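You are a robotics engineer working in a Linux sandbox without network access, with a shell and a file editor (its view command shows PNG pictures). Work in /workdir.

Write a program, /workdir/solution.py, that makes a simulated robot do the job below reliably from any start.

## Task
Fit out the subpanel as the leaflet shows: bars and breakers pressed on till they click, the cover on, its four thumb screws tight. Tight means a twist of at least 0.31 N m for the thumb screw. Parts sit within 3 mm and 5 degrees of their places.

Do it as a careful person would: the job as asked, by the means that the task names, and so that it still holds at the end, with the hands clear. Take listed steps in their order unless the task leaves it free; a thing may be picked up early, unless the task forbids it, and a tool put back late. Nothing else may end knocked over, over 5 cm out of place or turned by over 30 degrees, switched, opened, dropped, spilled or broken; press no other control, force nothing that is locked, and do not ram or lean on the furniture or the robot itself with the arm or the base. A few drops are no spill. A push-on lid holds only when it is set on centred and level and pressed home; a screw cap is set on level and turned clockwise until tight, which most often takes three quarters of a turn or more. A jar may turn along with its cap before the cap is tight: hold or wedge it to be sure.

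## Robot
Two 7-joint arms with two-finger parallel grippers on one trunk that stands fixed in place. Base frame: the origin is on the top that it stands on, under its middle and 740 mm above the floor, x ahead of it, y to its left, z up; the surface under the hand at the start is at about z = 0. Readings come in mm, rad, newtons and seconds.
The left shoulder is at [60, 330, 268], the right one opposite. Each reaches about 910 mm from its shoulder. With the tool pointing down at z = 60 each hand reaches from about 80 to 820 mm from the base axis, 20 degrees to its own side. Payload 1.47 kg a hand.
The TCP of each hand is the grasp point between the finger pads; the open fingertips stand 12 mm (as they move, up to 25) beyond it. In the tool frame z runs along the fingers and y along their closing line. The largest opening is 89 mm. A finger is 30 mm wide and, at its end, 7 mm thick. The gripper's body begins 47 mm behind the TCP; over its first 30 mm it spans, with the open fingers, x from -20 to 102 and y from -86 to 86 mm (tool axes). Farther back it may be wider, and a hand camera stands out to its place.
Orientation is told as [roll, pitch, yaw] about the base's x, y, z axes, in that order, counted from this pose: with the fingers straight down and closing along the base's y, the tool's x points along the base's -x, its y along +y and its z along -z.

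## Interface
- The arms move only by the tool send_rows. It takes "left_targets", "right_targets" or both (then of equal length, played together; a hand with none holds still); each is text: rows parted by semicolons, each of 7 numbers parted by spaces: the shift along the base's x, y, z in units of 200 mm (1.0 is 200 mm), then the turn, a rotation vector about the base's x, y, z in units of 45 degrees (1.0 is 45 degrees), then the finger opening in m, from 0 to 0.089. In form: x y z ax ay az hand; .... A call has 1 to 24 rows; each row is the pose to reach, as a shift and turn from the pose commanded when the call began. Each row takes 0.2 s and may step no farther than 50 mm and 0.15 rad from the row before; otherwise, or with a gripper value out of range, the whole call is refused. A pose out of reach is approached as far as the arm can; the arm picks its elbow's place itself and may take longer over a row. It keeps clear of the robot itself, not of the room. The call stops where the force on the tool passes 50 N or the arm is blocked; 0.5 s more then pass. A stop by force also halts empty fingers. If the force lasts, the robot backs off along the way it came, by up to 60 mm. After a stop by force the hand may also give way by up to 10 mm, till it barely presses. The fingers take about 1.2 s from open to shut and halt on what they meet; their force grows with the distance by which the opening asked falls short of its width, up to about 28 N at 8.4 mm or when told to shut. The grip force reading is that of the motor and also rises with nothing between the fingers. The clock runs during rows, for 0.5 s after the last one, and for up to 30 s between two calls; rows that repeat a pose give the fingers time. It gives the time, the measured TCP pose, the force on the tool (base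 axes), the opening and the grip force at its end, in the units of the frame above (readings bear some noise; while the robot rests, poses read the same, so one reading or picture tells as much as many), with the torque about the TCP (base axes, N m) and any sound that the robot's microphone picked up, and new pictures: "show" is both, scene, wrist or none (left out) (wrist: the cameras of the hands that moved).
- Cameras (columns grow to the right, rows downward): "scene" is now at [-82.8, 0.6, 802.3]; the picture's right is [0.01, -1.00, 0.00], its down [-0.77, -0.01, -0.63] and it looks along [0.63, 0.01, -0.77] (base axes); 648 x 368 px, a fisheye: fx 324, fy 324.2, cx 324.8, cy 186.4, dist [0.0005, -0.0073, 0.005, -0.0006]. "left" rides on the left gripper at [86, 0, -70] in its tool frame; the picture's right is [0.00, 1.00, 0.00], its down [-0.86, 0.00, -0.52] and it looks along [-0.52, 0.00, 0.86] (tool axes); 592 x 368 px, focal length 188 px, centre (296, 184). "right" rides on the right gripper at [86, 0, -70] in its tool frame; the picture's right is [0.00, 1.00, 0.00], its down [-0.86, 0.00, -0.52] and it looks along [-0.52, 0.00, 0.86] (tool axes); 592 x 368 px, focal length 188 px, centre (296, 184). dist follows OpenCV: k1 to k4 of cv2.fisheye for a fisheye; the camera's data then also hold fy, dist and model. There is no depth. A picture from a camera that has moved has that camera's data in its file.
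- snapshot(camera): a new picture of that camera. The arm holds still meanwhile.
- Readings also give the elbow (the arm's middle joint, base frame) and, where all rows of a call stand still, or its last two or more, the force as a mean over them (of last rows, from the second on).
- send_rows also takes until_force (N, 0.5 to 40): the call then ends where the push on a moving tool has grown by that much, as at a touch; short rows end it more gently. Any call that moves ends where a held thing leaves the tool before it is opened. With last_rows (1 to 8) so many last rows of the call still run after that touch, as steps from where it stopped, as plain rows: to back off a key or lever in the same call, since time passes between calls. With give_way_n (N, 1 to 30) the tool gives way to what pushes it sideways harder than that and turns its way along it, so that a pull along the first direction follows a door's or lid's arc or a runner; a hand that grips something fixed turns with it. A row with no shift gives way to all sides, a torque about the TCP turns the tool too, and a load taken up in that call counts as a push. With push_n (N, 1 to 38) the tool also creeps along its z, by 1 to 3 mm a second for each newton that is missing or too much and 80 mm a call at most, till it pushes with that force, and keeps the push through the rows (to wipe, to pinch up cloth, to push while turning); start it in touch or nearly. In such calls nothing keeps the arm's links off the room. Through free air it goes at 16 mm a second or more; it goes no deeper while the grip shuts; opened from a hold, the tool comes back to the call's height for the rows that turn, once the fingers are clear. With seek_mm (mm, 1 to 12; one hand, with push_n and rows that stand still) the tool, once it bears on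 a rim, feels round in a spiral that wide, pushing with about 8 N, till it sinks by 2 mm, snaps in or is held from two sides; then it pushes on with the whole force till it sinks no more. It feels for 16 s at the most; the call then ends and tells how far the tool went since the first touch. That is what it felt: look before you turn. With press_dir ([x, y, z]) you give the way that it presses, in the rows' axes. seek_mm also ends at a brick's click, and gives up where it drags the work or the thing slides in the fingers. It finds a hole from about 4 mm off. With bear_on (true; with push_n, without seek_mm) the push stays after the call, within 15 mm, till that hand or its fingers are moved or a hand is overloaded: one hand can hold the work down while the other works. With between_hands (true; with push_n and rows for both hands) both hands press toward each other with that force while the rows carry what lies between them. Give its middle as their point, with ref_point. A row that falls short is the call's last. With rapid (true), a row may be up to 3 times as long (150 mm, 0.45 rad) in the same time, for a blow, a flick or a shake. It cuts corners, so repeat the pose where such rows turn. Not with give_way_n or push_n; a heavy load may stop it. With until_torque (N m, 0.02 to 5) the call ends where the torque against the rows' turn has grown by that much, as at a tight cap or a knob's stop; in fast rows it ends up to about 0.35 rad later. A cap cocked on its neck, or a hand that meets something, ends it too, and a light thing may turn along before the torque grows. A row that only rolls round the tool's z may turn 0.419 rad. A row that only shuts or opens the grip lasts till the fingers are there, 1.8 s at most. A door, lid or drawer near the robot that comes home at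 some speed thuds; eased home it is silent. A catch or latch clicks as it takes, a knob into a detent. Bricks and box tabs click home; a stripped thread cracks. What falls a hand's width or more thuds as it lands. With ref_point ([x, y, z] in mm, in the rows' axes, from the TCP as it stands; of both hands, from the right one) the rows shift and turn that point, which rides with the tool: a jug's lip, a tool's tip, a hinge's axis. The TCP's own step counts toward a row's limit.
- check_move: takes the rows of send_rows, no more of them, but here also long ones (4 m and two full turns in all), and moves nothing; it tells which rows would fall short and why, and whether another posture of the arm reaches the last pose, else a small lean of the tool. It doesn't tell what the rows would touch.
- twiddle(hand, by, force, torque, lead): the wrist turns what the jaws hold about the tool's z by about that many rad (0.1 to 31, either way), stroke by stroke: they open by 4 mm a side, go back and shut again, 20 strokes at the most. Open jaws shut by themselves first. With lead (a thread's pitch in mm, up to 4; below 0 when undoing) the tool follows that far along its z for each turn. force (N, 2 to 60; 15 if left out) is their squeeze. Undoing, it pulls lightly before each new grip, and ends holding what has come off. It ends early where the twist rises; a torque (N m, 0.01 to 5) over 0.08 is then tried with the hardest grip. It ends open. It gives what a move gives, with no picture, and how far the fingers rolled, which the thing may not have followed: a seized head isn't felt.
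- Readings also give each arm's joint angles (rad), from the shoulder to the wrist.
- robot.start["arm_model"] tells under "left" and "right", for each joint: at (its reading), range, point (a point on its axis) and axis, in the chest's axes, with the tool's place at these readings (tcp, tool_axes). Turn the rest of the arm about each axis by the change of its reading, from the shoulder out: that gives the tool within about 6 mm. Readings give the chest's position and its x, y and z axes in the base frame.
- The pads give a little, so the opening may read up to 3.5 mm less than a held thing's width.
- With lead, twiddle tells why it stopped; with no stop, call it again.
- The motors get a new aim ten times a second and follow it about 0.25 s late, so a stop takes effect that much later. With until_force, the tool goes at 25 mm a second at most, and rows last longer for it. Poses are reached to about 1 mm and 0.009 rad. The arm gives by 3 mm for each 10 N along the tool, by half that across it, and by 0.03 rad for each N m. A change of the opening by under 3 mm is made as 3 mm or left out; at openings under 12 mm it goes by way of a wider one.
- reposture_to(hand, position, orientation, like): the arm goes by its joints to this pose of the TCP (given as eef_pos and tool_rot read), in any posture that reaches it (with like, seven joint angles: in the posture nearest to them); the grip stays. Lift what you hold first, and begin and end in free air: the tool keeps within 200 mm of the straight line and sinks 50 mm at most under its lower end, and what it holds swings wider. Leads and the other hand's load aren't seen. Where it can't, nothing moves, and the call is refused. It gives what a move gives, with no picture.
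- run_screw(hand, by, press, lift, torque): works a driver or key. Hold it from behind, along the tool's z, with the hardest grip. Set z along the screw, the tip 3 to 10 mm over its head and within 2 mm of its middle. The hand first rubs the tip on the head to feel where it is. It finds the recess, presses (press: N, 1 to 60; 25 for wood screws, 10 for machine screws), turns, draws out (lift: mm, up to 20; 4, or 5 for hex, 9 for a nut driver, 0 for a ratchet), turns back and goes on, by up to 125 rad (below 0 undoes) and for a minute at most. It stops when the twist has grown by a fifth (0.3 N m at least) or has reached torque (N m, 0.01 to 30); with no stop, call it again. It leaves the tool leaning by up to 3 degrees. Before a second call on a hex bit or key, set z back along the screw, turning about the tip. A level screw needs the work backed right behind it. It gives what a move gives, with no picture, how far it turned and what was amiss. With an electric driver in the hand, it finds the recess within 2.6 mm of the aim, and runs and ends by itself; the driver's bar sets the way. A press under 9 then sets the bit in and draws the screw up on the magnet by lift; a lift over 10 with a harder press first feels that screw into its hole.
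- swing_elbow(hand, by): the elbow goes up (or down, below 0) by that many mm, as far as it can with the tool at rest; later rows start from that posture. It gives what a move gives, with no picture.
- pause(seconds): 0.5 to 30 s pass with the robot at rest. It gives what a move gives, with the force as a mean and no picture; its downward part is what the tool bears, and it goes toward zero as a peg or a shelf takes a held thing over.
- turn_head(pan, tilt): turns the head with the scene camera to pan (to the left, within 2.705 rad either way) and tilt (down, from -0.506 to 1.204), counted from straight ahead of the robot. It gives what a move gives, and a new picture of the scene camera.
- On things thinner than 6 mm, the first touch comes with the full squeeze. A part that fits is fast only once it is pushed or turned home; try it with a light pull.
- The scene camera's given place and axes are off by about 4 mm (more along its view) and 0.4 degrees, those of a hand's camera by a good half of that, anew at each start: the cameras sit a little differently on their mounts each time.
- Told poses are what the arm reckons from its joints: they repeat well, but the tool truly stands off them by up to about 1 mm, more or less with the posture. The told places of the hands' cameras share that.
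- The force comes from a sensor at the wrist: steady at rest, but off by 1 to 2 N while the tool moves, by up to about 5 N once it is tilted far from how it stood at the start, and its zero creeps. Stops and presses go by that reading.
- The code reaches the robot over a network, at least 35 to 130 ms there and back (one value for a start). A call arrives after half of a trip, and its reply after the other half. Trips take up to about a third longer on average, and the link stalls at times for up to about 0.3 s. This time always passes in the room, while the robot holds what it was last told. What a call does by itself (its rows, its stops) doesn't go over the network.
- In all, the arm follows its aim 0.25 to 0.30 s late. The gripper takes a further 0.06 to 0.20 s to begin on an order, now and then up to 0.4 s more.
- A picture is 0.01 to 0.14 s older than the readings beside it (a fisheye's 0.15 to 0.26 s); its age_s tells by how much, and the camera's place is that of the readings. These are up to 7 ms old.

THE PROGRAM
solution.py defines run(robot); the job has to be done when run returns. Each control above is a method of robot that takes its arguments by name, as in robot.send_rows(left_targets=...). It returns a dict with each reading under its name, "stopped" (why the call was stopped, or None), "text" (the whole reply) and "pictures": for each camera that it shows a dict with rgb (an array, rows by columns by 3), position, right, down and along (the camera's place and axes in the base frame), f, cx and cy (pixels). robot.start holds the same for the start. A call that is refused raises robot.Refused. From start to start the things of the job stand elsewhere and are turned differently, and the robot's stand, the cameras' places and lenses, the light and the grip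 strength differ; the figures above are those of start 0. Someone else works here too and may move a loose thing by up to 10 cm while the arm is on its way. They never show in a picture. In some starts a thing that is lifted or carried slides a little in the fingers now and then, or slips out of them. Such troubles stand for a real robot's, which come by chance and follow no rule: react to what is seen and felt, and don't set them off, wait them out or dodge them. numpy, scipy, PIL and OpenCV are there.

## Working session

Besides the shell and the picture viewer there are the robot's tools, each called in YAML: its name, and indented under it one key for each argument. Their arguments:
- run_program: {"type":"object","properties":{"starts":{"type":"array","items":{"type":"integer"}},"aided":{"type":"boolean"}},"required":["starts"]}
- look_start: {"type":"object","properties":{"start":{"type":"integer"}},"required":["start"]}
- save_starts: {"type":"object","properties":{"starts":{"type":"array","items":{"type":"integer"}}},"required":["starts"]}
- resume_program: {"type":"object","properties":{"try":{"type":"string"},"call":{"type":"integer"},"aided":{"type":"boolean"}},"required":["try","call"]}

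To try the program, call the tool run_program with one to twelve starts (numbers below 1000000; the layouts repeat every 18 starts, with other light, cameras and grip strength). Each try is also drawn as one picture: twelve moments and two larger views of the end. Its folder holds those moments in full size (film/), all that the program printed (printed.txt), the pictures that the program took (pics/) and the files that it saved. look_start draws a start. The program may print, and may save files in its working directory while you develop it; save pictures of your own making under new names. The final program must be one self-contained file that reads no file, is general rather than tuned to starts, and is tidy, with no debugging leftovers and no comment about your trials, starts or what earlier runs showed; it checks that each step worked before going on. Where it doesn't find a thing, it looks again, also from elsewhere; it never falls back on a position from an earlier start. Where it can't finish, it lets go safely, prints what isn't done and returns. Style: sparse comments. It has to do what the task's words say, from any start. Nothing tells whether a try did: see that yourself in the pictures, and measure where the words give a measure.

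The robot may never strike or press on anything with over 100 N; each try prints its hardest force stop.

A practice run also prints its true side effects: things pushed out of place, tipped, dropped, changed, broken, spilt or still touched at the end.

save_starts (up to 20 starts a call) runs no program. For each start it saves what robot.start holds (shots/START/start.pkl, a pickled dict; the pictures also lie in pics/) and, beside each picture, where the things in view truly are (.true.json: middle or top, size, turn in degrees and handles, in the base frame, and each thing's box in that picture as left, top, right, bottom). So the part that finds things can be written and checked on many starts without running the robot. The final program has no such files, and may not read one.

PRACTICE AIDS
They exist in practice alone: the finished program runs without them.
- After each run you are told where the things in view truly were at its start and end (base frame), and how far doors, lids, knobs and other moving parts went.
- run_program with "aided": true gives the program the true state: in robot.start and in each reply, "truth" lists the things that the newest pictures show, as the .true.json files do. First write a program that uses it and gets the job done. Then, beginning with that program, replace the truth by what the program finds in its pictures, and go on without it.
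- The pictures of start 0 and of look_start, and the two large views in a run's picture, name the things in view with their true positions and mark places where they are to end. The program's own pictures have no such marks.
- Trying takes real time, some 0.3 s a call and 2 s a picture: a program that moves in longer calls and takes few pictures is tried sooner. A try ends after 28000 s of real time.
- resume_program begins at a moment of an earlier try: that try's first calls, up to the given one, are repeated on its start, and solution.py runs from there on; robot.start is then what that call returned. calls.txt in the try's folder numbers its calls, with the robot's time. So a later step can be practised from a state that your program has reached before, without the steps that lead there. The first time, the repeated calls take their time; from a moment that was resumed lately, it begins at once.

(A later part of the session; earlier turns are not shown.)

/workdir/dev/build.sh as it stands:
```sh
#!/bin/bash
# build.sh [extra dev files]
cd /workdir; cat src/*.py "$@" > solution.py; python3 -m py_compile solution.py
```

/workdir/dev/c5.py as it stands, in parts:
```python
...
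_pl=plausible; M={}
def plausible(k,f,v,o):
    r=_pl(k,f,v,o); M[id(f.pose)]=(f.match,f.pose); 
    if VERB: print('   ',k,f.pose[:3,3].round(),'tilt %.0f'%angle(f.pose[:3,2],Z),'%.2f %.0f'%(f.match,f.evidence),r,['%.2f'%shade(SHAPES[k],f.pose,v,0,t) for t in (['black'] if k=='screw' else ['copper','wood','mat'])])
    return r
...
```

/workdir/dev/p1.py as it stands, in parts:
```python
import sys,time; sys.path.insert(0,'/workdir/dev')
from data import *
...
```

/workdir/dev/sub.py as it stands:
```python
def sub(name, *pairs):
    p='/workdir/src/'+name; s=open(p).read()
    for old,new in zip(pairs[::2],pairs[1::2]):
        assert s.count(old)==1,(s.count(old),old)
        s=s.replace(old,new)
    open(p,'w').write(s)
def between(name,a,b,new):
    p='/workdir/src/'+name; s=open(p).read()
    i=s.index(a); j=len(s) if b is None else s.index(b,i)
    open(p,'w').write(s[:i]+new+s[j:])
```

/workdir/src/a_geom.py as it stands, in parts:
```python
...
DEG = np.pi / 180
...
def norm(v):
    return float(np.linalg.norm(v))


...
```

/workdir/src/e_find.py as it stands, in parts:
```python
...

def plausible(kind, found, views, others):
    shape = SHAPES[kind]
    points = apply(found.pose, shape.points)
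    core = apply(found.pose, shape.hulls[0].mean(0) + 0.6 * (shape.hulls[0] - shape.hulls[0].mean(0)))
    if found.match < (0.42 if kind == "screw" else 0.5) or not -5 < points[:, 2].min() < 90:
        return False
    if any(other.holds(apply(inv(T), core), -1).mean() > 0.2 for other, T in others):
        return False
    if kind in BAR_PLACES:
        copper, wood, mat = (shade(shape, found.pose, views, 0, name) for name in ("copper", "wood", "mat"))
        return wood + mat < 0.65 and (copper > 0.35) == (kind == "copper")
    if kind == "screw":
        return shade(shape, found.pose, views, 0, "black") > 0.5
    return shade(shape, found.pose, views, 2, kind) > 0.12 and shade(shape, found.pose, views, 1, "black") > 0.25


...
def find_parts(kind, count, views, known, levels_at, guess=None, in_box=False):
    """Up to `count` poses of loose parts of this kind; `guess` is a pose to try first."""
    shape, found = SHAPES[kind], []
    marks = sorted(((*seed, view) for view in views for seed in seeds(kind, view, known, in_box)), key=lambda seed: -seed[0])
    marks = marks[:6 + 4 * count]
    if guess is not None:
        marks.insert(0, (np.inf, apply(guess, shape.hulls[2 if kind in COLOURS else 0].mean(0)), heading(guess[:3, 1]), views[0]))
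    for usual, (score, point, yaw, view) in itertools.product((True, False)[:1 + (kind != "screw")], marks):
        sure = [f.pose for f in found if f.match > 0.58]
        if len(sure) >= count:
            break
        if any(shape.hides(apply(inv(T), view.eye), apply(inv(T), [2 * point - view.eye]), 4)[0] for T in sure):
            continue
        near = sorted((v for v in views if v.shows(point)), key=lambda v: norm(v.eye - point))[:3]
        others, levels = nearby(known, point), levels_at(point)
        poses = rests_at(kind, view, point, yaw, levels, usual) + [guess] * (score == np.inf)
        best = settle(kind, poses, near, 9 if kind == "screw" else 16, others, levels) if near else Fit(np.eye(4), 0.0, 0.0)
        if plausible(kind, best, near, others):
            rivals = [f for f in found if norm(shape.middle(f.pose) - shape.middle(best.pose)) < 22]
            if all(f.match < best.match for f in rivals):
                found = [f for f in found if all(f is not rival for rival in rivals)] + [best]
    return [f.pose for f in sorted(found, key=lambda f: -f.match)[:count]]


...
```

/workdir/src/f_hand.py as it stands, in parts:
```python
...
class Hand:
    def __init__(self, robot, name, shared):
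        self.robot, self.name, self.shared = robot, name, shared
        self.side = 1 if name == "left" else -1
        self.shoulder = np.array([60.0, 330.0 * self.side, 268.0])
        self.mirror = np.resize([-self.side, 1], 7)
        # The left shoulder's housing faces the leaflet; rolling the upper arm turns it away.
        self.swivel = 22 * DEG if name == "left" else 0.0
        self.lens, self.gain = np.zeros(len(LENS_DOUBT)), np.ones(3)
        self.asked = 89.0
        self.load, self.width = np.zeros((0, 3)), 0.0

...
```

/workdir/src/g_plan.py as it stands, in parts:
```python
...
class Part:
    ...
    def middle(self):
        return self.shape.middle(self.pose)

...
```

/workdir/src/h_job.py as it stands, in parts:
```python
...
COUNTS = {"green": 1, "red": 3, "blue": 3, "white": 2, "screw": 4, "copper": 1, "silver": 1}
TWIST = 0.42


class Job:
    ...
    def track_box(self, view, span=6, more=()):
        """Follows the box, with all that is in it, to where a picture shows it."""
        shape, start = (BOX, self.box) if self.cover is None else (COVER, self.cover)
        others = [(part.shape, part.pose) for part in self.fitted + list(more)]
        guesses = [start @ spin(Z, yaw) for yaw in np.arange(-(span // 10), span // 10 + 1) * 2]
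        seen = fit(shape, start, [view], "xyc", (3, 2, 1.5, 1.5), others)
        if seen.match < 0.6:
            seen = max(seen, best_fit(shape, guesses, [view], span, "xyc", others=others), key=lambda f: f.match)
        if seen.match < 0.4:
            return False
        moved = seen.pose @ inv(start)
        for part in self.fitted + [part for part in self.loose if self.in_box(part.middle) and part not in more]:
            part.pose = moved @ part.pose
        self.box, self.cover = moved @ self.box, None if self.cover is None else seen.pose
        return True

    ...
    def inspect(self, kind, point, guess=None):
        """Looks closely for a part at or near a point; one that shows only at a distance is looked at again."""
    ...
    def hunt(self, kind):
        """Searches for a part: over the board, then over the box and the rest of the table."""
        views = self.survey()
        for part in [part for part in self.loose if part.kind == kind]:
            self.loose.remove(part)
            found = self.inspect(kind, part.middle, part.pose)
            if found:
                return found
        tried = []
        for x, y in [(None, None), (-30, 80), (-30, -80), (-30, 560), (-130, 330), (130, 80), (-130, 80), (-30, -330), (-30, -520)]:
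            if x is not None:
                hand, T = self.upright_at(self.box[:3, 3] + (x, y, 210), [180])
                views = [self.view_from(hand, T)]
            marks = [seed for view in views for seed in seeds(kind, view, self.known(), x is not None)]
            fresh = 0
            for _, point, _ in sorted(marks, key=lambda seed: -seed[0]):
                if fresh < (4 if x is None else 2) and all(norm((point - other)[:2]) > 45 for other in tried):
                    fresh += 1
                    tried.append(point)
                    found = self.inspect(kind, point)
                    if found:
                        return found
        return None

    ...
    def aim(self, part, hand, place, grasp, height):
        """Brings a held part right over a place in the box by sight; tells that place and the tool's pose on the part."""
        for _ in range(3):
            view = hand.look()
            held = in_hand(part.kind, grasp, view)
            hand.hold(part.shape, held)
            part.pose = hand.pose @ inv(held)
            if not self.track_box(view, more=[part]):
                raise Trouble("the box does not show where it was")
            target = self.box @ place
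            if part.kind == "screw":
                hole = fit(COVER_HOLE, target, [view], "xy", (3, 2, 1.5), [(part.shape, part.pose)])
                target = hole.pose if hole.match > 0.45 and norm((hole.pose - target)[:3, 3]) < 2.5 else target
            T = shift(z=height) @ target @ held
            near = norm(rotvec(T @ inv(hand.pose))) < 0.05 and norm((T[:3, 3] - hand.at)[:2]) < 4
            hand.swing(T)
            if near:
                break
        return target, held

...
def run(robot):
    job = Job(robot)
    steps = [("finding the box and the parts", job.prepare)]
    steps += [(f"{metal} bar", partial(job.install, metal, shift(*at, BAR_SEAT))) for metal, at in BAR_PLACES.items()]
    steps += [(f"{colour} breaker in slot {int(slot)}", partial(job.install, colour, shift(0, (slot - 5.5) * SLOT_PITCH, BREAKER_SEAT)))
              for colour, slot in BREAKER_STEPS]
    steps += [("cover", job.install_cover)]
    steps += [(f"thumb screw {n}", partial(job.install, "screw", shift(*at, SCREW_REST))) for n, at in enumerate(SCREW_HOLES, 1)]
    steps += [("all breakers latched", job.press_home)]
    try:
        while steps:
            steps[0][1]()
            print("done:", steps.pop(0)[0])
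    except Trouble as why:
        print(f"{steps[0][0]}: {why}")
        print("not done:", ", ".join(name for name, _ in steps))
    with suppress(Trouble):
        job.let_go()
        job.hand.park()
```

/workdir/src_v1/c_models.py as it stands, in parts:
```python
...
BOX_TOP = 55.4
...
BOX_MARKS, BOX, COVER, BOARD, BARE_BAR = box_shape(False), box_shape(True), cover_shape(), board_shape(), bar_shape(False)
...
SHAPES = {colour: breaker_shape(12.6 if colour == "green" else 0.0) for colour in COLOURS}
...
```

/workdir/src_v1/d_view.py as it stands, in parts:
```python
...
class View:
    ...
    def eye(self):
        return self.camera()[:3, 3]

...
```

```bash
cd /workdir && cat > /tmp/e.py <<'EOF'
import sys; sys.path.insert(0,'/workdir/dev')
from sub import *
sub('e_find.py',
'def plausible(kind, found, views, others):\n    shape = SHAPES[kind]\n',
'def plausible(kind, found, views, others, guess=None):\n    shape = SHAPES[kind]\n    expected = guess is not None and norm(shape.middle(found.pose) - shape.middle(guess)) < 6\n',
'found.match < (0.42 if kind == "screw" else 0.5) or',
'found.match < (0.38 if expected else 0.42 if kind == "screw" else 0.5) or',
'if plausible(kind, best, near, others):','if plausible(kind, best, near, others, guess):')
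sub('f_hand.py',
'''        # The left shoulder's housing faces the leaflet; rolling the upper arm turns it away.
        self.swivel = 22 * DEG if name == "left" else 0.0
''','''        # Rolling the upper arm turns the shoulder's housing away from the leaflet's stand.
        self.swivel = 22 * DEG * self.side
''')
sub('h_job.py',
'''        shape, start = (BOX, self.box) if self.cover is None else (COVER, self.cover)
''','''        if view.eye[2] < LOWEST_EYE:
            return True
        shape, start = (BOX, self.box) if self.cover is None else (COVER, self.cover)
''',
'''            if part.kind == "screw":
                hole = fit''','''            if part.kind == "screw" and view.eye[2] > LOWEST_EYE:
                hole = fit''',
'TWIST = 0.42\n','TWIST = 0.42\nLOWEST_EYE = BOX_TOP + 55\n',
'''                    found = self.inspect(kind, point)
                    if found:
                        return found
''','''                    with suppress(Trouble):
                        found = self.inspect(kind, point)
                        if found:
                            return found
''')
EOF
python3 /tmp/e.py && sed -i 's/def plausible(k,f,v,o):/def plausible(k,f,v,o,g=None):/; s/r=_pl(k,f,v,o);/r=_pl(k,f,v,o,g);/' dev/c5.py && (python3 dev/p1.py "range(0,9)" > /tmp/p1a.txt 2>&1 & python3 dev/p1.py "range(9,18)" > /tmp/p1b.txt 2>&1; wait; cat /tmp/p1a.txt /tmp/p1b.txt | cut -c1-250 | grep -v '^   [a-z]* t0 | . c[34][0-9] [^|]*$')
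```

```text
start 0
   screw t56 | l c56 4/179>60/-105 w25+12@(415,28,51)
   16s worst 2.0
start 1
   screw t180 | l c155 29/89>60/-90 w5+12@(478,227,30) | l c75 52/-90>37/74 w25+12@(414,27,51)
   18s worst 2.7
start 2
   silver t89 | l c153 37/122>52/-90 w12+12@(417,387,45) | l c34 52/180>37/89 w12+12@(425,-74,29)
   copper t27 | l c51 15/140>22/89 w12+12@(571,-164,29)
   screw t180 | l c212 0/30>0/-149 w5+12@(463,187,45) | l c155 29/-120>60/-90 w5+12@(503,233,30) | l c76 37/-90>52/-105 w25+12@(415,28,51)
   27s worst 3.8
start 3
   17s worst 2.6
start 4
   screw t89 | from [566. 168.  75.] lean 21 | push board [0. 0.] part [50. -0.] | l c183 7/89>7/-75 w25+12@(475,330,30) | l c76 37/105>52/-120 w25+12@(413,127,50)
   44s worst 2.2
start 5
   screw t89 | from [566.  69.  75.] lean 21 | push board [0. 0.] part [50. -1.] | l c191 0/89>0/180 w28+12@(472,231,30) | l c66 61/98>30/-119 w25+12@(580,28,50)
   screw t180 | l c155 29/90>60/-90 w5+12@(472,231,30) | l c75 52/-90>37/75 w25+12@(414,28,50)
   41s worst 2.9
start 6
   18s worst 2.5
start 7
   16s worst 1.9
start 8
   17s worst 2.1
start 9
   screw t180 | l c164 22/60>67/-75 w5+12@(478,333,30) | l c76 37/105>52/-120 w25+12@(416,129,51)
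   18s worst 2.4
start 10
   copper t0 | from [694. 208.  73.] lean 10 | push board [-20.   0.] part [ 0. -0.] | l c203 7/88>7/89 w12+12@(570,-165,29)
   screw t180 | l c154 29/-44>60/-90 w5+12@(473,230,30) | l c75 52/-90>37/74 w25+12@(414,28,50)
   30s worst 2.4
start 11
   screw t55 | l c31 33/92>22/-74 w25+12@(580,128,51)
   screw t180 | l c174 29/-105>60/-75 w5+6@(476,330,30) | l c76 37/105>52/-119 w25+12@(414,127,51)
   21s worst 2.7
start 12
   screw t89 | l c173 0/-132>0/-75 w25+12@(487,321,30) | l c76 37/105>52/-119 w25+12@(414,127,50)
   17s worst 2.0
start 13
   14s worst 1.6
start 14
   silver t84 | l c155 24/86>60/-120 w12+12@(617,490,45) | l c32 52/-30>37/90 w12+12@(424,-25,29)
   15s worst 1.7
start 15
   screw t89 | l c173 0/89>0/89 w25+12@(477,220,30) | l c75 52/-90>37/75 w25+12@(414,27,50)
   18s worst 1.9
start 16
   silver t89 | from [715. 278.  73.] lean 0 | push board [-20.   1.] part [0. 0.] | l c345 30/93>59/165 w12+12@(408,394,45) | l c31 52/-105>37/90 w12+12@(426,-75,29)
   screw t89 | l c174 0/165>0/-90 w25+12@(470,225,30) | l c75 52/-90>37/74 w25+12@(415,28,51)
   44s worst 17.7
start 17
   screw t180 | l c157 29/90>60/-90 w5+12@(470,279,30) | l c76 37/-90>52/-120 w25+12@(416,78,51)
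   20s worst 2.7
```

```bash
cd /workdir && dev/build.sh dev/dbg.py
```

```text
(no output)
```

run_program:
  starts: [0,1,2,3,5,7,9,10,11,14,16,17]
  aided: true

```text
start 0: the program ran to its end; ended at 1317 s after 790 calls; force stops 0; side effects: none; picture: runs/020_start0/film.png
truly, at the start (base frame, mm): dead front cover middle [501.0, -486.0, 38.0], turned -6.0 degrees; double breaker middle [401.0, 296.0, 51.0], turned 90.0 degrees; plug-on breaker middle [517.0, 101.0, 51.0], turned 90.0 degrees; plug-on breaker middle [516.0, 317.0, 51.0], turned 90.0 degrees; plug-on breaker middle [402.0, 100.0, 51.0], turned 90.0 degrees; plug-on breaker middle [516.0, 155.0, 51.0], turned 90.0 degrees; plug-on breaker middle [401.0, 163.0, 51.0], turned 90.0 degrees; plug-on breaker middle [516.0, 263.0, 51.0], turned 90.0 degrees; plug-on breaker middle [516.0, 209.0, 51.0], turned 90.0 degrees; plug-on breaker middle [401.0, 226.0, 51.0], turned 90.0 degrees; neutral bar middle [678.0, 320.0, 23.0], turned 43.0 degrees; ground bar middle [653.0, 145.0, 24.0], turned 90.0 degrees; thumb screw middle [602.0, 119.0, 21.0], turned 90.0 degrees; thumb screw middle [668.0, 63.0, 14.0], turned -50.0 degrees; thumb screw middle [601.0, 239.0, 21.0], turned 90.0 degrees; thumb screw middle [687.0, 238.0, 9.0], turned 52.0 degrees
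truly, at the end (base frame, mm): dead front cover middle [500.0, -121.0, 87.0], turned -90.0 degrees; double breaker middle [497.0, -210.0, 47.0], turned 91.0 degrees; plug-on breaker middle [497.0, -171.0, 47.0], turned 91.0 degrees; plug-on breaker middle [497.0, -146.0, 47.0], turned 91.0 degrees; plug-on breaker middle [496.0, -121.0, 47.0], turned 91.0 degrees; plug-on breaker middle [496.0, -95.0, 47.0], turned 91.0 degrees; plug-on breaker middle [496.0, -70.0, 47.0], turned 91.0 degrees; plug-on breaker middle [497.0, 28.0, 45.0], turned 91.0 degrees; plug-on breaker middle [495.0, -19.0, 47.0], turned 91.0 degrees; plug-on breaker middle [496.0, -44.0, 47.0], turned 91.0 degrees; neutral bar middle [424.0, -64.0, 36.0], turned -90.0 degrees; thumb screw middle [602.0, 119.0, 21.0], turned 90.0 degrees; thumb screw middle [668.0, 63.0, 14.0], turned -50.0 degrees; cover rest middle [476.0, -441.0, 10.0], turned 86.0 degrees; breaker board middle [511.0, 209.0, 9.0], turned 90.0 degrees
682 cover: the right hand does not get to [ 562. -162.  152.]; trying again
774 cover: it does not go round the breakers; trying again
863 cover: it does not go round the breakers; trying again
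948 cover: it does not go round the breakers; trying again
1038 cover: it does not go round the breakers; trying again
1128 cover: it does not go round the breakers; trying again
1216 cover: it does not go round the breakers; trying again
1309 cover: it does not go round the breakers; trying again
1314 cover: it could not be put on
1314 not done: cover, thumb screw 1, thumb screw 2, thumb screw 3, thumb screw 4, all breakers latched
end 1317.4 calls 790 pics 169 cpu 45

start 1: the program ran to its end; ended at 1485 s after 577 calls; force stops 0; side effects: none; picture: runs/020_start1/film.png
truly, at the start (base frame, mm): dead front cover middle [412.0, -548.0, 37.0], turned -66.0 degrees; double breaker middle [404.0, 284.0, 51.0], turned 93.0 degrees; plug-on breaker middle [529.0, 94.0, 51.0], turned 93.0 degrees; plug-on breaker middle [518.0, 309.0, 51.0], turned 93.0 degrees; plug-on breaker middle [414.0, 88.0, 51.0], turned 93.0 degrees; plug-on breaker middle [526.0, 148.0, 51.0], turned 93.0 degrees; plug-on breaker middle [411.0, 151.0, 51.0], turned 93.0 degrees; plug-on breaker middle [521.0, 256.0, 51.0], turned 93.0 degrees; plug-on breaker middle [523.0, 202.0, 51.0], turned 93.0 degrees; plug-on breaker middle [408.0, 214.0, 51.0], turned 93.0 degrees; neutral bar middle [650.0, 313.0, 24.0], turned -70.0 degrees; ground bar middle [673.0, 131.0, 24.0], turned 63.0 degrees; thumb screw middle [613.0, 116.0, 21.0], turned 93.0 degrees; thumb screw middle [595.0, 403.0, 14.0], turned -77.0 degrees; thumb screw middle [607.0, 236.0, 21.0], turned 93.0 degrees; thumb screw middle [604.0, 296.0, 21.0], turned 93.0 degrees
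truly, at the end (base frame, mm): dead front cover middle [498.0, -120.0, 74.0], turned -89.0 degrees; double breaker middle [498.0, -222.0, 47.0], turned 90.0 degrees; plug-on breaker middle [498.0, -184.0, 47.0], turned 90.0 degrees; plug-on breaker middle [498.0, -158.0, 47.0], turned 90.0 degrees; plug-on breaker middle [498.0, -133.0, 47.0], turned 90.0 degrees; plug-on breaker middle [497.0, -108.0, 47.0], turned 90.0 degrees; plug-on breaker middle [497.0, -82.0, 47.0], turned 90.0 degrees; plug-on breaker middle [497.0, -6.0, 47.0], turned 90.0 degrees; plug-on breaker middle [497.0, -31.0, 47.0], turned 90.0 degrees; plug-on breaker middle [497.0, -57.0, 47.0], turned 90.0 degrees; thumb screw middle [414.0, 27.0, 62.0], turned -22.0 degrees; thumb screw middle [415.0, -269.0, 62.0], turned -13.0 degrees; thumb screw middle [580.0, 28.0, 62.0], turned -82.0 degrees; cover rest middle [419.0, -452.0, 10.0], turned 85.0 degrees; breaker board middle [518.0, 201.0, 9.0], turned 93.0 degrees; subpanel box middle [498.0, -120.0, 28.0], turned 90.0 degrees
end 1484.6 calls 577 pics 84 cpu 41

start 2: the program ran to its end; ended at 1881 s after 867 calls; force stops 1, the hardest at 55 N; side effects: none; picture: runs/020_start2/film.png
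truly, at the start (base frame, mm): dead front cover middle [465.0, -549.0, 38.0], turned -137.0 degrees; double breaker middle [403.0, 281.0, 51.0], turned 97.0 degrees; plug-on breaker middle [540.0, 100.0, 51.0], turned 97.0 degrees; plug-on breaker middle [515.0, 315.0, 51.0], turned 97.0 degrees; plug-on breaker middle [426.0, 87.0, 51.0], turned 97.0 degrees; plug-on breaker middle [534.0, 154.0, 51.0], turned 97.0 degrees; plug-on breaker middle [419.0, 149.0, 51.0], turned 97.0 degrees; plug-on breaker middle [521.0, 261.0, 51.0], turned 97.0 degrees; plug-on breaker middle [528.0, 208.0, 51.0], turned 97.0 degrees; plug-on breaker middle [411.0, 212.0, 51.0], turned 97.0 degrees; neutral bar middle [700.0, 361.0, 6.0], turned 122.0 degrees; ground bar middle [695.0, 91.0, 20.0], turned -33.0 degrees; thumb screw middle [623.0, 128.0, 21.0], turned 97.0 degrees; thumb screw middle [632.0, 29.0, 14.0], turned 176.0 degrees; thumb screw middle [608.0, 247.0, 21.0], turned 97.0 degrees; thumb screw middle [601.0, 307.0, 21.0], turned 97.0 degrees
truly, at the end (base frame, mm): dead front cover middle [494.0, -110.0, 74.0], turned -89.0 degrees; double breaker middle [496.0, -213.0, 47.0], turned 91.0 degrees; plug-on breaker middle [494.0, -124.0, 47.0], turned 91.0 degrees; plug-on breaker middle [495.0, -149.0, 47.0], turned 91.0 degrees; plug-on breaker middle [496.0, -174.0, 47.0], turned 91.0 degrees; plug-on breaker middle [494.0, -99.0, 47.0], turned 91.0 degrees; plug-on breaker middle [494.0, -73.0, 47.0], turned 91.0 degrees; plug-on breaker middle [492.0, 3.0, 47.0], turned 91.0 degrees; plug-on breaker middle [493.0, -22.0, 47.0], turned 91.0 degrees; plug-on breaker middle [493.0, -48.0, 47.0], turned 91.0 degrees; thumb screw middle [409.0, 35.0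, 62.0], turned 78.0 degrees; thumb screw middle [414.0, -261.0, 62.0], turned -91.0 degrees; thumb screw middle [575.0, 38.0, 62.0], turned -74.0 degrees; cover rest middle [456.0, -470.0, 10.0], turned 102.0 degrees; breaker board middle [523.0, 207.0, 9.0], turned 97.0 degrees
1116 screw: the right hand does not get to [ 581. -269.  123.]; trying again
1149 screw: it sticks where it is; trying again
end 1881.1 calls 867 pics 113 cpu 62

start 3: the program ran to its end; ended at 551 s after 291 calls; force stops 0; side effects: neutral bar on the floor; picture: runs/020_start3/film.png
truly, at the start (base frame, mm): dead front cover middle [483.0, -446.0, 38.0], turned 32.0 degrees; double breaker middle [406.0, 381.0, 51.0], turned 92.0 degrees; plug-on breaker middle [528.0, 189.0, 51.0], turned 92.0 degrees; plug-on breaker middle [521.0, 405.0, 51.0], turned 92.0 degrees; plug-on breaker middle [413.0, 185.0, 51.0], turned 92.0 degrees; plug-on breaker middle [526.0, 243.0, 51.0], turned 92.0 degrees; plug-on breaker middle [411.0, 248.0, 51.0], turned 92.0 degrees; plug-on breaker middle [522.0, 351.0, 51.0], turned 92.0 degrees; plug-on breaker middle [524.0, 297.0, 51.0], turned 92.0 degrees; plug-on breaker middle [409.0, 311.0, 51.0], turned 92.0 degrees; neutral bar middle [676.0, 424.0, 24.0], turned -105.0 degrees; ground bar middle [673.0, 198.0, 24.0], turned 127.0 degrees; thumb screw middle [612.0, 210.0, 21.0], turned 92.0 degrees; thumb screw middle [610.0, 270.0, 21.0], turned 92.0 degrees; thumb screw middle [608.0, 330.0, 21.0], turned 92.0 degrees; thumb screw middle [595.0, 447.0, 14.0], turned 113.0 degrees
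truly, at the end (base frame, mm): dead front cover middle [483.0, -446.0, 38.0], turned 32.0 degrees; double breaker middle [406.0, 381.0, 51.0], turned 92.0 degrees; plug-on breaker middle [528.0, 189.0, 51.0], turned 92.0 degrees; plug-on breaker middle [521.0, 405.0, 51.0], turned 92.0 degrees; plug-on breaker middle [413.0, 185.0, 51.0], turned 92.0 degrees; plug-on breaker middle [526.0, 243.0, 51.0], turned 92.0 degrees; plug-on breaker middle [411.0, 248.0, 51.0], turned 92.0 degrees; plug-on breaker middle [522.0, 351.0, 51.0], turned 92.0 degrees; plug-on breaker middle [524.0, 297.0, 51.0], turned 92.0 degrees; plug-on breaker middle [409.0, 311.0, 51.0], turned 92.0 degrees; ground bar middle [673.0, 198.0, 24.0], turned 127.0 degrees; thumb screw middle [612.0, 210.0, 21.0], turned 92.0 degrees; thumb screw middle [610.0, 270.0, 21.0], turned 92.0 degrees; thumb screw middle [608.0, 330.0, 21.0], turned 92.0 degrees; thumb screw middle [595.0, 447.0, 14.0], turned 113.0 degrees; cover rest middle [483.0, -362.0, 10.0], turned 88.0 degrees
86 silver: it slipped out of the fingers; trying again
170 silver: there is no room to grasp it; trying again
218 silver: reposture_to was refused: it found no way there; nothing moved; trying again
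308 silver: the fingers closed to 3.2 mm, not 12; trying again
548 silver bar: it was not found
548 not done: silver bar, copper bar, white breaker in slot 7, white breaker in slot 4, green breaker in slot 1, red breaker in slot 3, red breaker in slot 5, red breaker in slot 9, blue breaker in slot 6, blue breaker in slot 8, blue breaker in slot 10, cover, thumb screw 1, thumb screw 2, thumb screw 3, thumb screw 4, all breakers latched
end 550.9 calls 288 pics 124 cpu 166

start 5: the program ran to its end; ended at 902 s after 429 calls; force stops 0; side effects: sub panel was pushed out of place; picture: runs/020_start5/film.png
truly, at the start (base frame, mm): dead front cover middle [509.0, -512.0, 38.0], turned 118.0 degrees; double breaker middle [403.0, 293.0, 51.0], turned 90.0 degrees; plug-on breaker middle [518.0, 97.0, 51.0], turned 90.0 degrees; plug-on breaker middle [518.0, 313.0, 51.0], turned 90.0 degrees; plug-on breaker middle [403.0, 97.0, 51.0], turned 90.0 degrees; plug-on breaker middle [518.0, 151.0, 51.0], turned 90.0 degrees; plug-on breaker middle [403.0, 160.0, 51.0], turned 90.0 degrees; plug-on breaker middle [518.0, 259.0, 51.0], turned 90.0 degrees; plug-on breaker middle [518.0, 205.0, 51.0], turned 90.0 degrees; plug-on breaker middle [403.0, 223.0, 51.0], turned 90.0 degrees; neutral bar middle [655.0, 269.0, 24.0], turned 90.0 degrees; ground bar middle [674.0, 161.0, 24.0], turned -57.0 degrees; thumb screw middle [603.0, 115.0, 21.0], turned 90.0 degrees; thumb screw middle [600.0, 62.0, 12.0], turned -1.0 degrees; thumb screw middle [603.0, 235.0, 21.0], turned 90.0 degrees; thumb screw middle [603.0, 391.0, 14.0], turned -54.0 degrees
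truly, at the end (base frame, mm): dead front cover middle [441.0, -53.0, 74.0], turned 95.0 degrees; double breaker middle [450.0, -155.0, 48.0], turned 95.0 degrees; plug-on breaker middle [447.0, -117.0, 47.0], turned 95.0 degrees; plug-on breaker middle [445.0, -92.0, 47.0], turned 95.0 degrees; plug-on breaker middle [443.0, -66.0, 47.0], turned 95.0 degrees; plug-on breaker middle [441.0, -41.0, 47.0], turned 95.0 degrees; plug-on breaker middle [439.0, -16.0, 47.0], turned 95.0 degrees; plug-on breaker middle [433.0, 60.0, 47.0], turned 95.0 degrees; plug-on breaker middle [435.0, 35.0, 47.0], turned 95.0 degrees; plug-on breaker middle [437.0, 10.0, 47.0], turned 95.0 degrees; thumb screw middle [537.0, -194.0, 63.0], turned 178.0 degrees; thumb screw middle [593.0, 275.0, 21.0], turned 88.0 degrees; thumb screw middle [603.0, 391.0, 14.0], turned -54.0 degrees; cover rest middle [503.0, -436.0, 10.0], turned 87.0 degrees; breaker board middle [501.0, 248.0, 9.0], turned 88.0 degrees
890 screw: it does not turn down tight; trying again
899 thumb screw 1: the box is not where it was
899 not done: thumb screw 1, thumb screw 2, thumb screw 3, thumb screw 4, all breakers latched
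end 901.7 calls 429 pics 63 cpu 35

start 7: the program ran to its end; ended at 1376 s after 533 calls; force stops 0; side effects: none; picture: runs/020_start7/film.png
truly, at the start (base frame, mm): dead front cover middle [385.0, -485.0, 38.0], turned -154.0 degrees; double breaker middle [362.0, 344.0, 51.0], turned 99.0 degrees; plug-on breaker middle [505.0, 168.0, 51.0], turned 99.0 degrees; plug-on breaker middle [472.0, 381.0, 51.0], turned 99.0 degrees; plug-on breaker middle [392.0, 150.0, 51.0], turned 99.0 degrees; plug-on breaker middle [497.0, 221.0, 51.0], turned 99.0 degrees; plug-on breaker middle [382.0, 212.0, 51.0], turned 99.0 degrees; plug-on breaker middle [481.0, 328.0, 51.0], turned 99.0 degrees; plug-on breaker middle [489.0, 274.0, 51.0], turned 99.0 degrees; plug-on breaker middle [372.0, 274.0, 51.0], turned 99.0 degrees; neutral bar middle [636.0, 339.0, 24.0], turned -97.0 degrees; ground bar middle [634.0, 232.0, 24.0], turned 99.0 degrees; thumb screw middle [689.0, 119.0, 14.0], turned 166.0 degrees; thumb screw middle [577.0, 258.0, 21.0], turned 99.0 degrees; thumb screw middle [568.0, 317.0, 21.0], turned 99.0 degrees; thumb screw middle [559.0, 376.0, 21.0], turned 99.0 degrees
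truly, at the end (base frame, mm): dead front cover middle [499.0, -70.0, 74.0], turned -90.0 degrees; double breaker middle [498.0, -172.0, 47.0], turned 90.0 degrees; plug-on breaker middle [498.0, -133.0, 47.0], turned 90.0 degrees; plug-on breaker middle [498.0, -108.0, 47.0], turned 90.0 degrees; plug-on breaker middle [498.0, -83.0, 47.0], turned 90.0 degrees; plug-on breaker middle [498.0, -57.0, 47.0], turned 90.0 degrees; plug-on breaker middle [498.0, -32.0, 47.0], turned 90.0 degrees; plug-on breaker middle [498.0, 44.0, 47.0], turned 90.0 degrees; plug-on breaker middle [498.0, 19.0, 47.0], turned 90.0 degrees; plug-on breaker middle [498.0, -6.0, 47.0], turned 90.0 degrees; thumb screw middle [415.0, -218.0, 62.0], turned -7.0 degrees; thumb screw middle [581.0, 78.0, 62.0], turned -81.0 degrees; thumb screw middle [415.0, 78.0, 62.0], turned -13.0 degrees; cover rest middle [420.0, -407.0, 10.0], turned 99.0 degrees; breaker board middle [484.0, 274.0, 9.0], turned 99.0 degrees
end 1376.4 calls 533 pics 78 cpu 36

start 9: the program ran to its end; ended at 1674 s after 713 calls; force stops 0; side effects: none; picture: runs/020_start9/film.png
truly, at the start (base frame, mm): dead front cover middle [523.0, -439.0, 38.0], turned 17.0 degrees; double breaker middle [403.0, 393.0, 51.0], turned 90.0 degrees; plug-on breaker middle [518.0, 197.0, 51.0], turned 90.0 degrees; plug-on breaker middle [518.0, 413.0, 51.0], turned 90.0 degrees; plug-on breaker middle [403.0, 197.0, 51.0], turned 90.0 degrees; plug-on breaker middle [518.0, 251.0, 51.0], turned 90.0 degrees; plug-on breaker middle [403.0, 260.0, 51.0], turned 90.0 degrees; plug-on breaker middle [518.0, 359.0, 51.0], turned 90.0 degrees; plug-on breaker middle [518.0, 305.0, 51.0], turned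 90.0 degrees; plug-on breaker middle [403.0, 323.0, 51.0], turned 90.0 degrees; neutral bar middle [655.0, 369.0, 24.0], turned 90.0 degrees; ground bar middle [655.0, 241.0, 24.0], turned 90.0 degrees; thumb screw middle [603.0, 215.0, 21.0], turned 90.0 degrees; thumb screw middle [603.0, 275.0, 21.0], turned 90.0 degrees; thumb screw middle [674.0, 495.0, 14.0], turned -76.0 degrees; thumb screw middle [603.0, 395.0, 21.0], turned 90.0 degrees
truly, at the end (base frame, mm): dead front cover middle [498.0, -20.0, 74.0], turned 90.0 degrees; double breaker middle [497.0, -121.0, 47.0], turned 90.0 degrees; plug-on breaker middle [497.0, -83.0, 47.0], turned 90.0 degrees; plug-on breaker middle [498.0, -58.0, 47.0], turned 90.0 degrees; plug-on breaker middle [498.0, -33.0, 47.0], turned 90.0 degrees; plug-on breaker middle [498.0, -7.0, 47.0], turned 90.0 degrees; plug-on breaker middle [498.0, 18.0, 47.0], turned 90.0 degrees; plug-on breaker middle [498.0, 94.0, 47.0], turned 90.0 degrees; plug-on breaker middle [498.0, 69.0, 47.0], turned 90.0 degrees; plug-on breaker middle [498.0, 44.0, 47.0], turned 90.0 degrees; thumb screw middle [580.0, -168.0, 62.0], turned -70.0 degrees; thumb screw middle [414.0, -168.0, 62.0], turned -90.0 degrees; thumb screw middle [415.0, 128.0, 62.0], turned -12.0 degrees; thumb screw middle [581.0, 128.0, 62.0], turned -75.0 degrees; cover rest middle [532.0, -361.0, 10.0], turned 88.0 degrees; breaker board middle [513.0, 305.0, 9.0], turned 90.0 degrees
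737 cover: it does not go round the breakers; trying again
770 cover: it does not show in the hand; trying again
end 1674.3 calls 713 pics 117 cpu 45

start 10: the program ran to its end; ended at 1310 s after 815 calls; force stops 0; side effects: none; picture: runs/020_start10/film.png
truly, at the start (base frame, mm): dead front cover middle [546.0, -510.0, 34.0], turned 103.0 degrees; double breaker middle [403.0, 293.0, 51.0], turned 90.0 degrees; plug-on breaker middle [518.0, 97.0, 51.0], turned 90.0 degrees; plug-on breaker middle [518.0, 313.0, 51.0], turned 90.0 degrees; plug-on breaker middle [403.0, 97.0, 51.0], turned 90.0 degrees; plug-on breaker middle [518.0, 151.0, 51.0], turned 90.0 degrees; plug-on breaker middle [403.0, 160.0, 51.0], turned 90.0 degrees; plug-on breaker middle [518.0, 259.0, 51.0], turned 90.0 degrees; plug-on breaker middle [518.0, 205.0, 51.0], turned 90.0 degrees; plug-on breaker middle [403.0, 223.0, 51.0], turned 90.0 degrees; neutral bar middle [655.0, 269.0, 24.0], turned 90.0 degrees; ground bar middle [688.0, 118.0, 6.0], turned -92.0 degrees; thumb screw middle [601.0, 374.0, 14.0], turned -165.0 degrees; thumb screw middle [603.0, 175.0, 21.0], turned 90.0 degrees; thumb screw middle [603.0, 235.0, 21.0], turned 90.0 degrees; thumb screw middle [603.0, 295.0, 21.0], turned 90.0 degrees
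truly, at the end (base frame, mm): dead front cover middle [499.0, -123.0, 90.0], turned 90.0 degrees; double breaker middle [496.0, -175.0, 47.0], turned 91.0 degrees; plug-on breaker middle [496.0, -137.0, 47.0], turned 91.0 degrees; plug-on breaker middle [496.0, -111.0, 47.0], turned 91.0 degrees; plug-on breaker middle [495.0, -86.0, 47.0], turned 91.0 degrees; plug-on breaker middle [495.0, -61.0, 47.0], turned 91.0 degrees; plug-on breaker middle [495.0, -35.0, 47.0], turned 91.0 degrees; plug-on breaker middle [496.0, 62.0, 46.0], turned 91.0 degrees; plug-on breaker middle [497.0, 29.0, 50.0], turned 90.0 degrees; plug-on breaker middle [494.0, -10.0, 48.0], turned 90.0 degrees; neutral bar middle [423.0, -29.0, 36.0], turned -89.0 degrees; thumb screw middle [601.0, 374.0, 14.0], turned -165.0 degrees; thumb screw middle [589.0, 251.0, 21.0], turned 90.0 degrees; thumb screw middle [589.0, 310.0, 21.0], turned 92.0 degrees; cover rest middle [506.0, -447.0, 10.0], turned 101.0 degrees; breaker board middle [500.0, 220.0, 9.0], turned 91.0 degrees
772 cover: the right hand does not get to [ 436. -156.  150.]; trying again
852 cover: it does not go round the breakers; trying again
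924 cover: it does not go round the breakers; trying again
1004 cover: it does not go round the breakers; trying again
1077 cover: it does not go round the breakers; trying again
1158 cover: it does not go round the breakers; trying again
1231 cover: it does not go round the breakers; trying again
1303 cover: it does not go round the breakers; trying again
1308 cover: it could not be put on
1308 not done: cover, thumb screw 1, thumb screw 2, thumb screw 3, thumb screw 4, all breakers latched
end 1310.2 calls 815 pics 177 cpu 124

start 11: the program ran to its end; ended at 1458 s after 579 calls; force stops 0; side effects: none; picture: runs/020_start11/film.png
truly, at the start (base frame, mm): dead front cover middle [424.0, -394.0, 38.0], turned -171.0 degrees; double breaker middle [403.0, 393.0, 51.0], turned 90.0 degrees; plug-on breaker middle [518.0, 197.0, 51.0], turned 90.0 degrees; plug-on breaker middle [518.0, 413.0, 51.0], turned 90.0 degrees; plug-on breaker middle [403.0, 197.0, 51.0], turned 90.0 degrees; plug-on breaker middle [518.0, 251.0, 51.0], turned 90.0 degrees; plug-on breaker middle [403.0, 260.0, 51.0], turned 90.0 degrees; plug-on breaker middle [518.0, 359.0, 51.0], turned 90.0 degrees; plug-on breaker middle [518.0, 305.0, 51.0], turned 90.0 degrees; plug-on breaker middle [403.0, 323.0, 51.0], turned 90.0 degrees; neutral bar middle [655.0, 369.0, 24.0], turned 90.0 degrees; ground bar middle [655.0, 241.0, 24.0], turned 90.0 degrees; thumb screw middle [617.0, 143.0, 14.0], turned 165.0 degrees; thumb screw middle [587.0, 446.0, 9.0], turned 108.0 degrees; thumb screw middle [603.0, 396.0, 21.0], turned -20.0 degrees; thumb screw middle [690.0, 418.0, 14.0], turned -5.0 degrees
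truly, at the end (base frame, mm): dead front cover middle [498.0, -20.0, 74.0], turned -90.0 degrees; double breaker middle [497.0, -122.0, 47.0], turned 90.0 degrees; plug-on breaker middle [497.0, -84.0, 47.0], turned 90.0 degrees; plug-on breaker middle [497.0, -58.0, 47.0], turned 90.0 degrees; plug-on breaker middle [497.0, -33.0, 47.0], turned 90.0 degrees; plug-on breaker middle [497.0, -7.0, 47.0], turned 90.0 degrees; plug-on breaker middle [497.0, 18.0, 47.0], turned 90.0 degrees; plug-on breaker middle [497.0, 94.0, 47.0], turned 90.0 degrees; plug-on breaker middle [497.0, 69.0, 47.0], turned 90.0 degrees; plug-on breaker middle [497.0, 43.0, 47.0], turned 90.0 degrees; thumb screw middle [414.0, 128.0, 62.0], turned 71.0 degrees; thumb screw middle [580.0, 128.0, 62.0], turned -102.0 degrees; thumb screw middle [580.0, -168.0, 62.0], turned 166.0 degrees; thumb screw middle [414.0, -168.0, 62.0], turned -109.0 degrees; cover rest middle [446.0, -356.0, 10.0], turned 84.0 degrees; breaker board middle [513.0, 305.0, 9.0], turned 90.0 degrees
end 1458.3 calls 579 pics 86 cpu 53

start 14: the program ran to its end; ended at 1822 s after 759 calls; force stops 0; side effects: none; picture: runs/020_start14/film.png
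truly, at the start (base frame, mm): dead front cover middle [429.0, -469.0, 38.0], turned 17.0 degrees; double breaker middle [403.0, 343.0, 51.0], turned 90.0 degrees; plug-on breaker middle [518.0, 147.0, 51.0], turned 90.0 degrees; plug-on breaker middle [518.0, 363.0, 51.0], turned 90.0 degrees; plug-on breaker middle [403.0, 147.0, 51.0], turned 90.0 degrees; plug-on breaker middle [518.0, 201.0, 51.0], turned 90.0 degrees; plug-on breaker middle [403.0, 210.0, 51.0], turned 90.0 degrees; plug-on breaker middle [518.0, 309.0, 51.0], turned 90.0 degrees; plug-on breaker middle [518.0, 255.0, 51.0], turned 90.0 degrees; plug-on breaker middle [403.0, 273.0, 51.0], turned 90.0 degrees; neutral bar middle [709.0, 373.0, 6.0], turned -95.0 degrees; ground bar middle [642.0, 265.0, 24.0], turned -82.0 degrees; thumb screw middle [603.0, 165.0, 21.0], turned 90.0 degrees; thumb screw middle [603.0, 225.0, 21.0], turned 90.0 degrees; thumb screw middle [603.0, 285.0, 21.0], turned 90.0 degrees; thumb screw middle [599.0, 396.0, 14.0], turned -161.0 degrees
truly, at the end (base frame, mm): dead front cover middle [498.0, -69.0, 74.0], turned 90.0 degrees; double breaker middle [498.0, -171.0, 47.0], turned 90.0 degrees; plug-on breaker middle [498.0, -133.0, 47.0], turned 91.0 degrees; plug-on breaker middle [498.0, -107.0, 47.0], turned 90.0 degrees; plug-on breaker middle [498.0, -82.0, 47.0], turned 90.0 degrees; plug-on breaker middle [498.0, -57.0, 47.0], turned 90.0 degrees; plug-on breaker middle [498.0, -31.0, 47.0], turned 90.0 degrees; plug-on breaker middle [497.0, 45.0, 47.0], turned 90.0 degrees; plug-on breaker middle [497.0, 20.0, 47.0], turned 90.0 degrees; plug-on breaker middle [497.0, -6.0, 47.0], turned 90.0 degrees; thumb screw middle [415.0, -218.0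, 62.0], turned -95.0 degrees; thumb screw middle [580.0, 79.0, 62.0], turned -78.0 degrees; thumb screw middle [414.0, 78.0, 62.0], turned 26.0 degrees; cover rest middle [455.0, -402.0, 10.0], turned 90.0 degrees; breaker board middle [513.0, 255.0, 9.0], turned 90.0 degrees
193 silver: it is not where it was; trying again
362 silver: it is not where it was; trying again
382 silver: it is not where it was; trying again
402 silver: it is not where it was; trying again
424 silver: it is not where it was; trying again
443 silver: it is not where it was; trying again
463 silver: it is not where it was; trying again
483 silver: it is not where it was; trying again
end 1821.8 calls 759 pics 124 cpu 128

start 16: the program ran to its end; ended at 1718 s after 660 calls; force stops 0; side effects: none; picture: runs/020_start16/film.png
truly, at the start (base frame, mm): dead front cover middle [501.0, -557.0, 37.0], turned -108.0 degrees; double breaker middle [424.0, 292.0, 51.0], turned 87.0 degrees; plug-on breaker middle [529.0, 91.0, 51.0], turned 87.0 degrees; plug-on breaker middle [540.0, 306.0, 51.0], turned 87.0 degrees; plug-on breaker middle [414.0, 96.0, 51.0], turned 87.0 degrees; plug-on breaker middle [532.0, 144.0, 51.0], turned 87.0 degrees; plug-on breaker middle [418.0, 159.0, 51.0], turned 87.0 degrees; plug-on breaker middle [537.0, 252.0, 51.0], turned 87.0 degrees; plug-on breaker middle [535.0, 198.0, 51.0], turned 87.0 degrees; plug-on breaker middle [421.0, 222.0, 51.0], turned 87.0 degrees; neutral bar middle [704.0, 185.0, 6.0], turned 93.0 degrees; ground bar middle [652.0, 60.0, 23.0], turned -95.0 degrees; thumb screw middle [615.0, 104.0, 21.0], turned 87.0 degrees; thumb screw middle [618.0, 164.0, 21.0], turned 87.0 degrees; thumb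 screw middle [621.0, 224.0, 21.0], turned 87.0 degrees; thumb screw middle [624.0, 372.0, 12.0], turned -15.0 degrees
truly, at the end (base frame, mm): dead front cover middle [496.0, -120.0, 74.0], turned -89.0 degrees; double breaker middle [498.0, -222.0, 47.0], turned 90.0 degrees; plug-on breaker middle [497.0, -184.0, 47.0], turned 90.0 degrees; plug-on breaker middle [497.0, -158.0, 47.0], turned 90.0 degrees; plug-on breaker middle [497.0, -133.0, 47.0], turned 90.0 degrees; plug-on breaker middle [497.0, -107.0, 47.0], turned 90.0 degrees; plug-on breaker middle [496.0, -82.0, 47.0], turned 90.0 degrees; plug-on breaker middle [496.0, -6.0, 47.0], turned 90.0 degrees; plug-on breaker middle [496.0, -31.0, 47.0], turned 90.0 degrees; plug-on breaker middle [496.0, -57.0, 47.0], turned 91.0 degrees; thumb screw middle [581.0, -267.0, 62.0], turned -83.0 degrees; thumb screw middle [415.0, -269.0, 62.0], turned -19.0 degrees; thumb screw middle [579.0, 29.0, 62.0], turned -88.0 degrees; thumb screw middle [413.0, 27.0, 62.0], turned 106.0 degrees; cover rest middle [505.0, -458.0, 10.0], turned 106.0 degrees; breaker board middle [520.0, 199.0, 9.0], turned 88.0 degrees
end 1718.4 calls 660 pics 100 cpu 100

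start 17: the program ran to its end; ended at 1813 s after 744 calls; force stops 0; side effects: none; picture: runs/020_start17/film.png
truly, at the start (base frame, mm): dead front cover middle [396.0, -487.0, 38.0], turned 36.0 degrees; double breaker middle [402.0, 344.0, 51.0], turned 88.0 degrees; plug-on breaker middle [511.0, 145.0, 51.0], turned 88.0 degrees; plug-on breaker middle [517.0, 361.0, 51.0], turned 88.0 degrees; plug-on breaker middle [396.0, 148.0, 51.0], turned 88.0 degrees; plug-on breaker middle [513.0, 199.0, 51.0], turned 88.0 degrees; plug-on breaker middle [398.0, 211.0, 51.0], turned 88.0 degrees; plug-on breaker middle [516.0, 307.0, 51.0], turned 88.0 degrees; plug-on breaker middle [514.0, 253.0, 51.0], turned 88.0 degrees; plug-on breaker middle [400.0, 274.0, 51.0], turned 88.0 degrees; neutral bar middle [684.0, 349.0, 20.0], turned 55.0 degrees; ground bar middle [649.0, 185.0, 24.0], turned 88.0 degrees; thumb screw middle [597.0, 160.0, 21.0], turned 88.0 degrees; thumb screw middle [598.0, 220.0, 21.0], turned 88.0 degrees; thumb screw middle [600.0, 280.0, 21.0], turned 88.0 degrees; thumb screw middle [613.0, 441.0, 14.0], turned -101.0 degrees
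truly, at the end (base frame, mm): dead front cover middle [497.0, -69.0, 74.0], turned 89.0 degrees; double breaker middle [497.0, -171.0, 47.0], turned 90.0 degrees; plug-on breaker middle [497.0, -133.0, 47.0], turned 90.0 degrees; plug-on breaker middle [497.0, -108.0, 47.0], turned 90.0 degrees; plug-on breaker middle [497.0, -82.0, 47.0], turned 90.0 degrees; plug-on breaker middle [497.0, -57.0, 47.0], turned 90.0 degrees; plug-on breaker middle [497.0, -32.0, 47.0], turned 90.0 degrees; plug-on breaker middle [498.0, 45.0, 47.0], turned 90.0 degrees; plug-on breaker middle [498.0, 19.0, 47.0], turned 90.0 degrees; plug-on breaker middle [498.0, -6.0, 47.0], turned 90.0 degrees; thumb screw middle [415.0, 79.0, 62.0], turned -101.0 degrees; thumb screw middle [413.0, -217.0, 62.0], turned -89.0 degrees; thumb screw middle [581.0, 78.0, 62.0], turned 13.0 degrees; cover rest middle [453.0, -403.0, 10.0], turned 83.0 degrees; breaker board middle [509.0, 253.0, 9.0], turned 88.0 degrees
967 screw: it slipped out of the fingers; trying again
1415 screw: it is not where it was; trying again
1527 screw: it is not where it was; trying again
1540 screw: there is no room to grasp it; trying again
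end 1813.4 calls 744 pics 128 cpu 163
```

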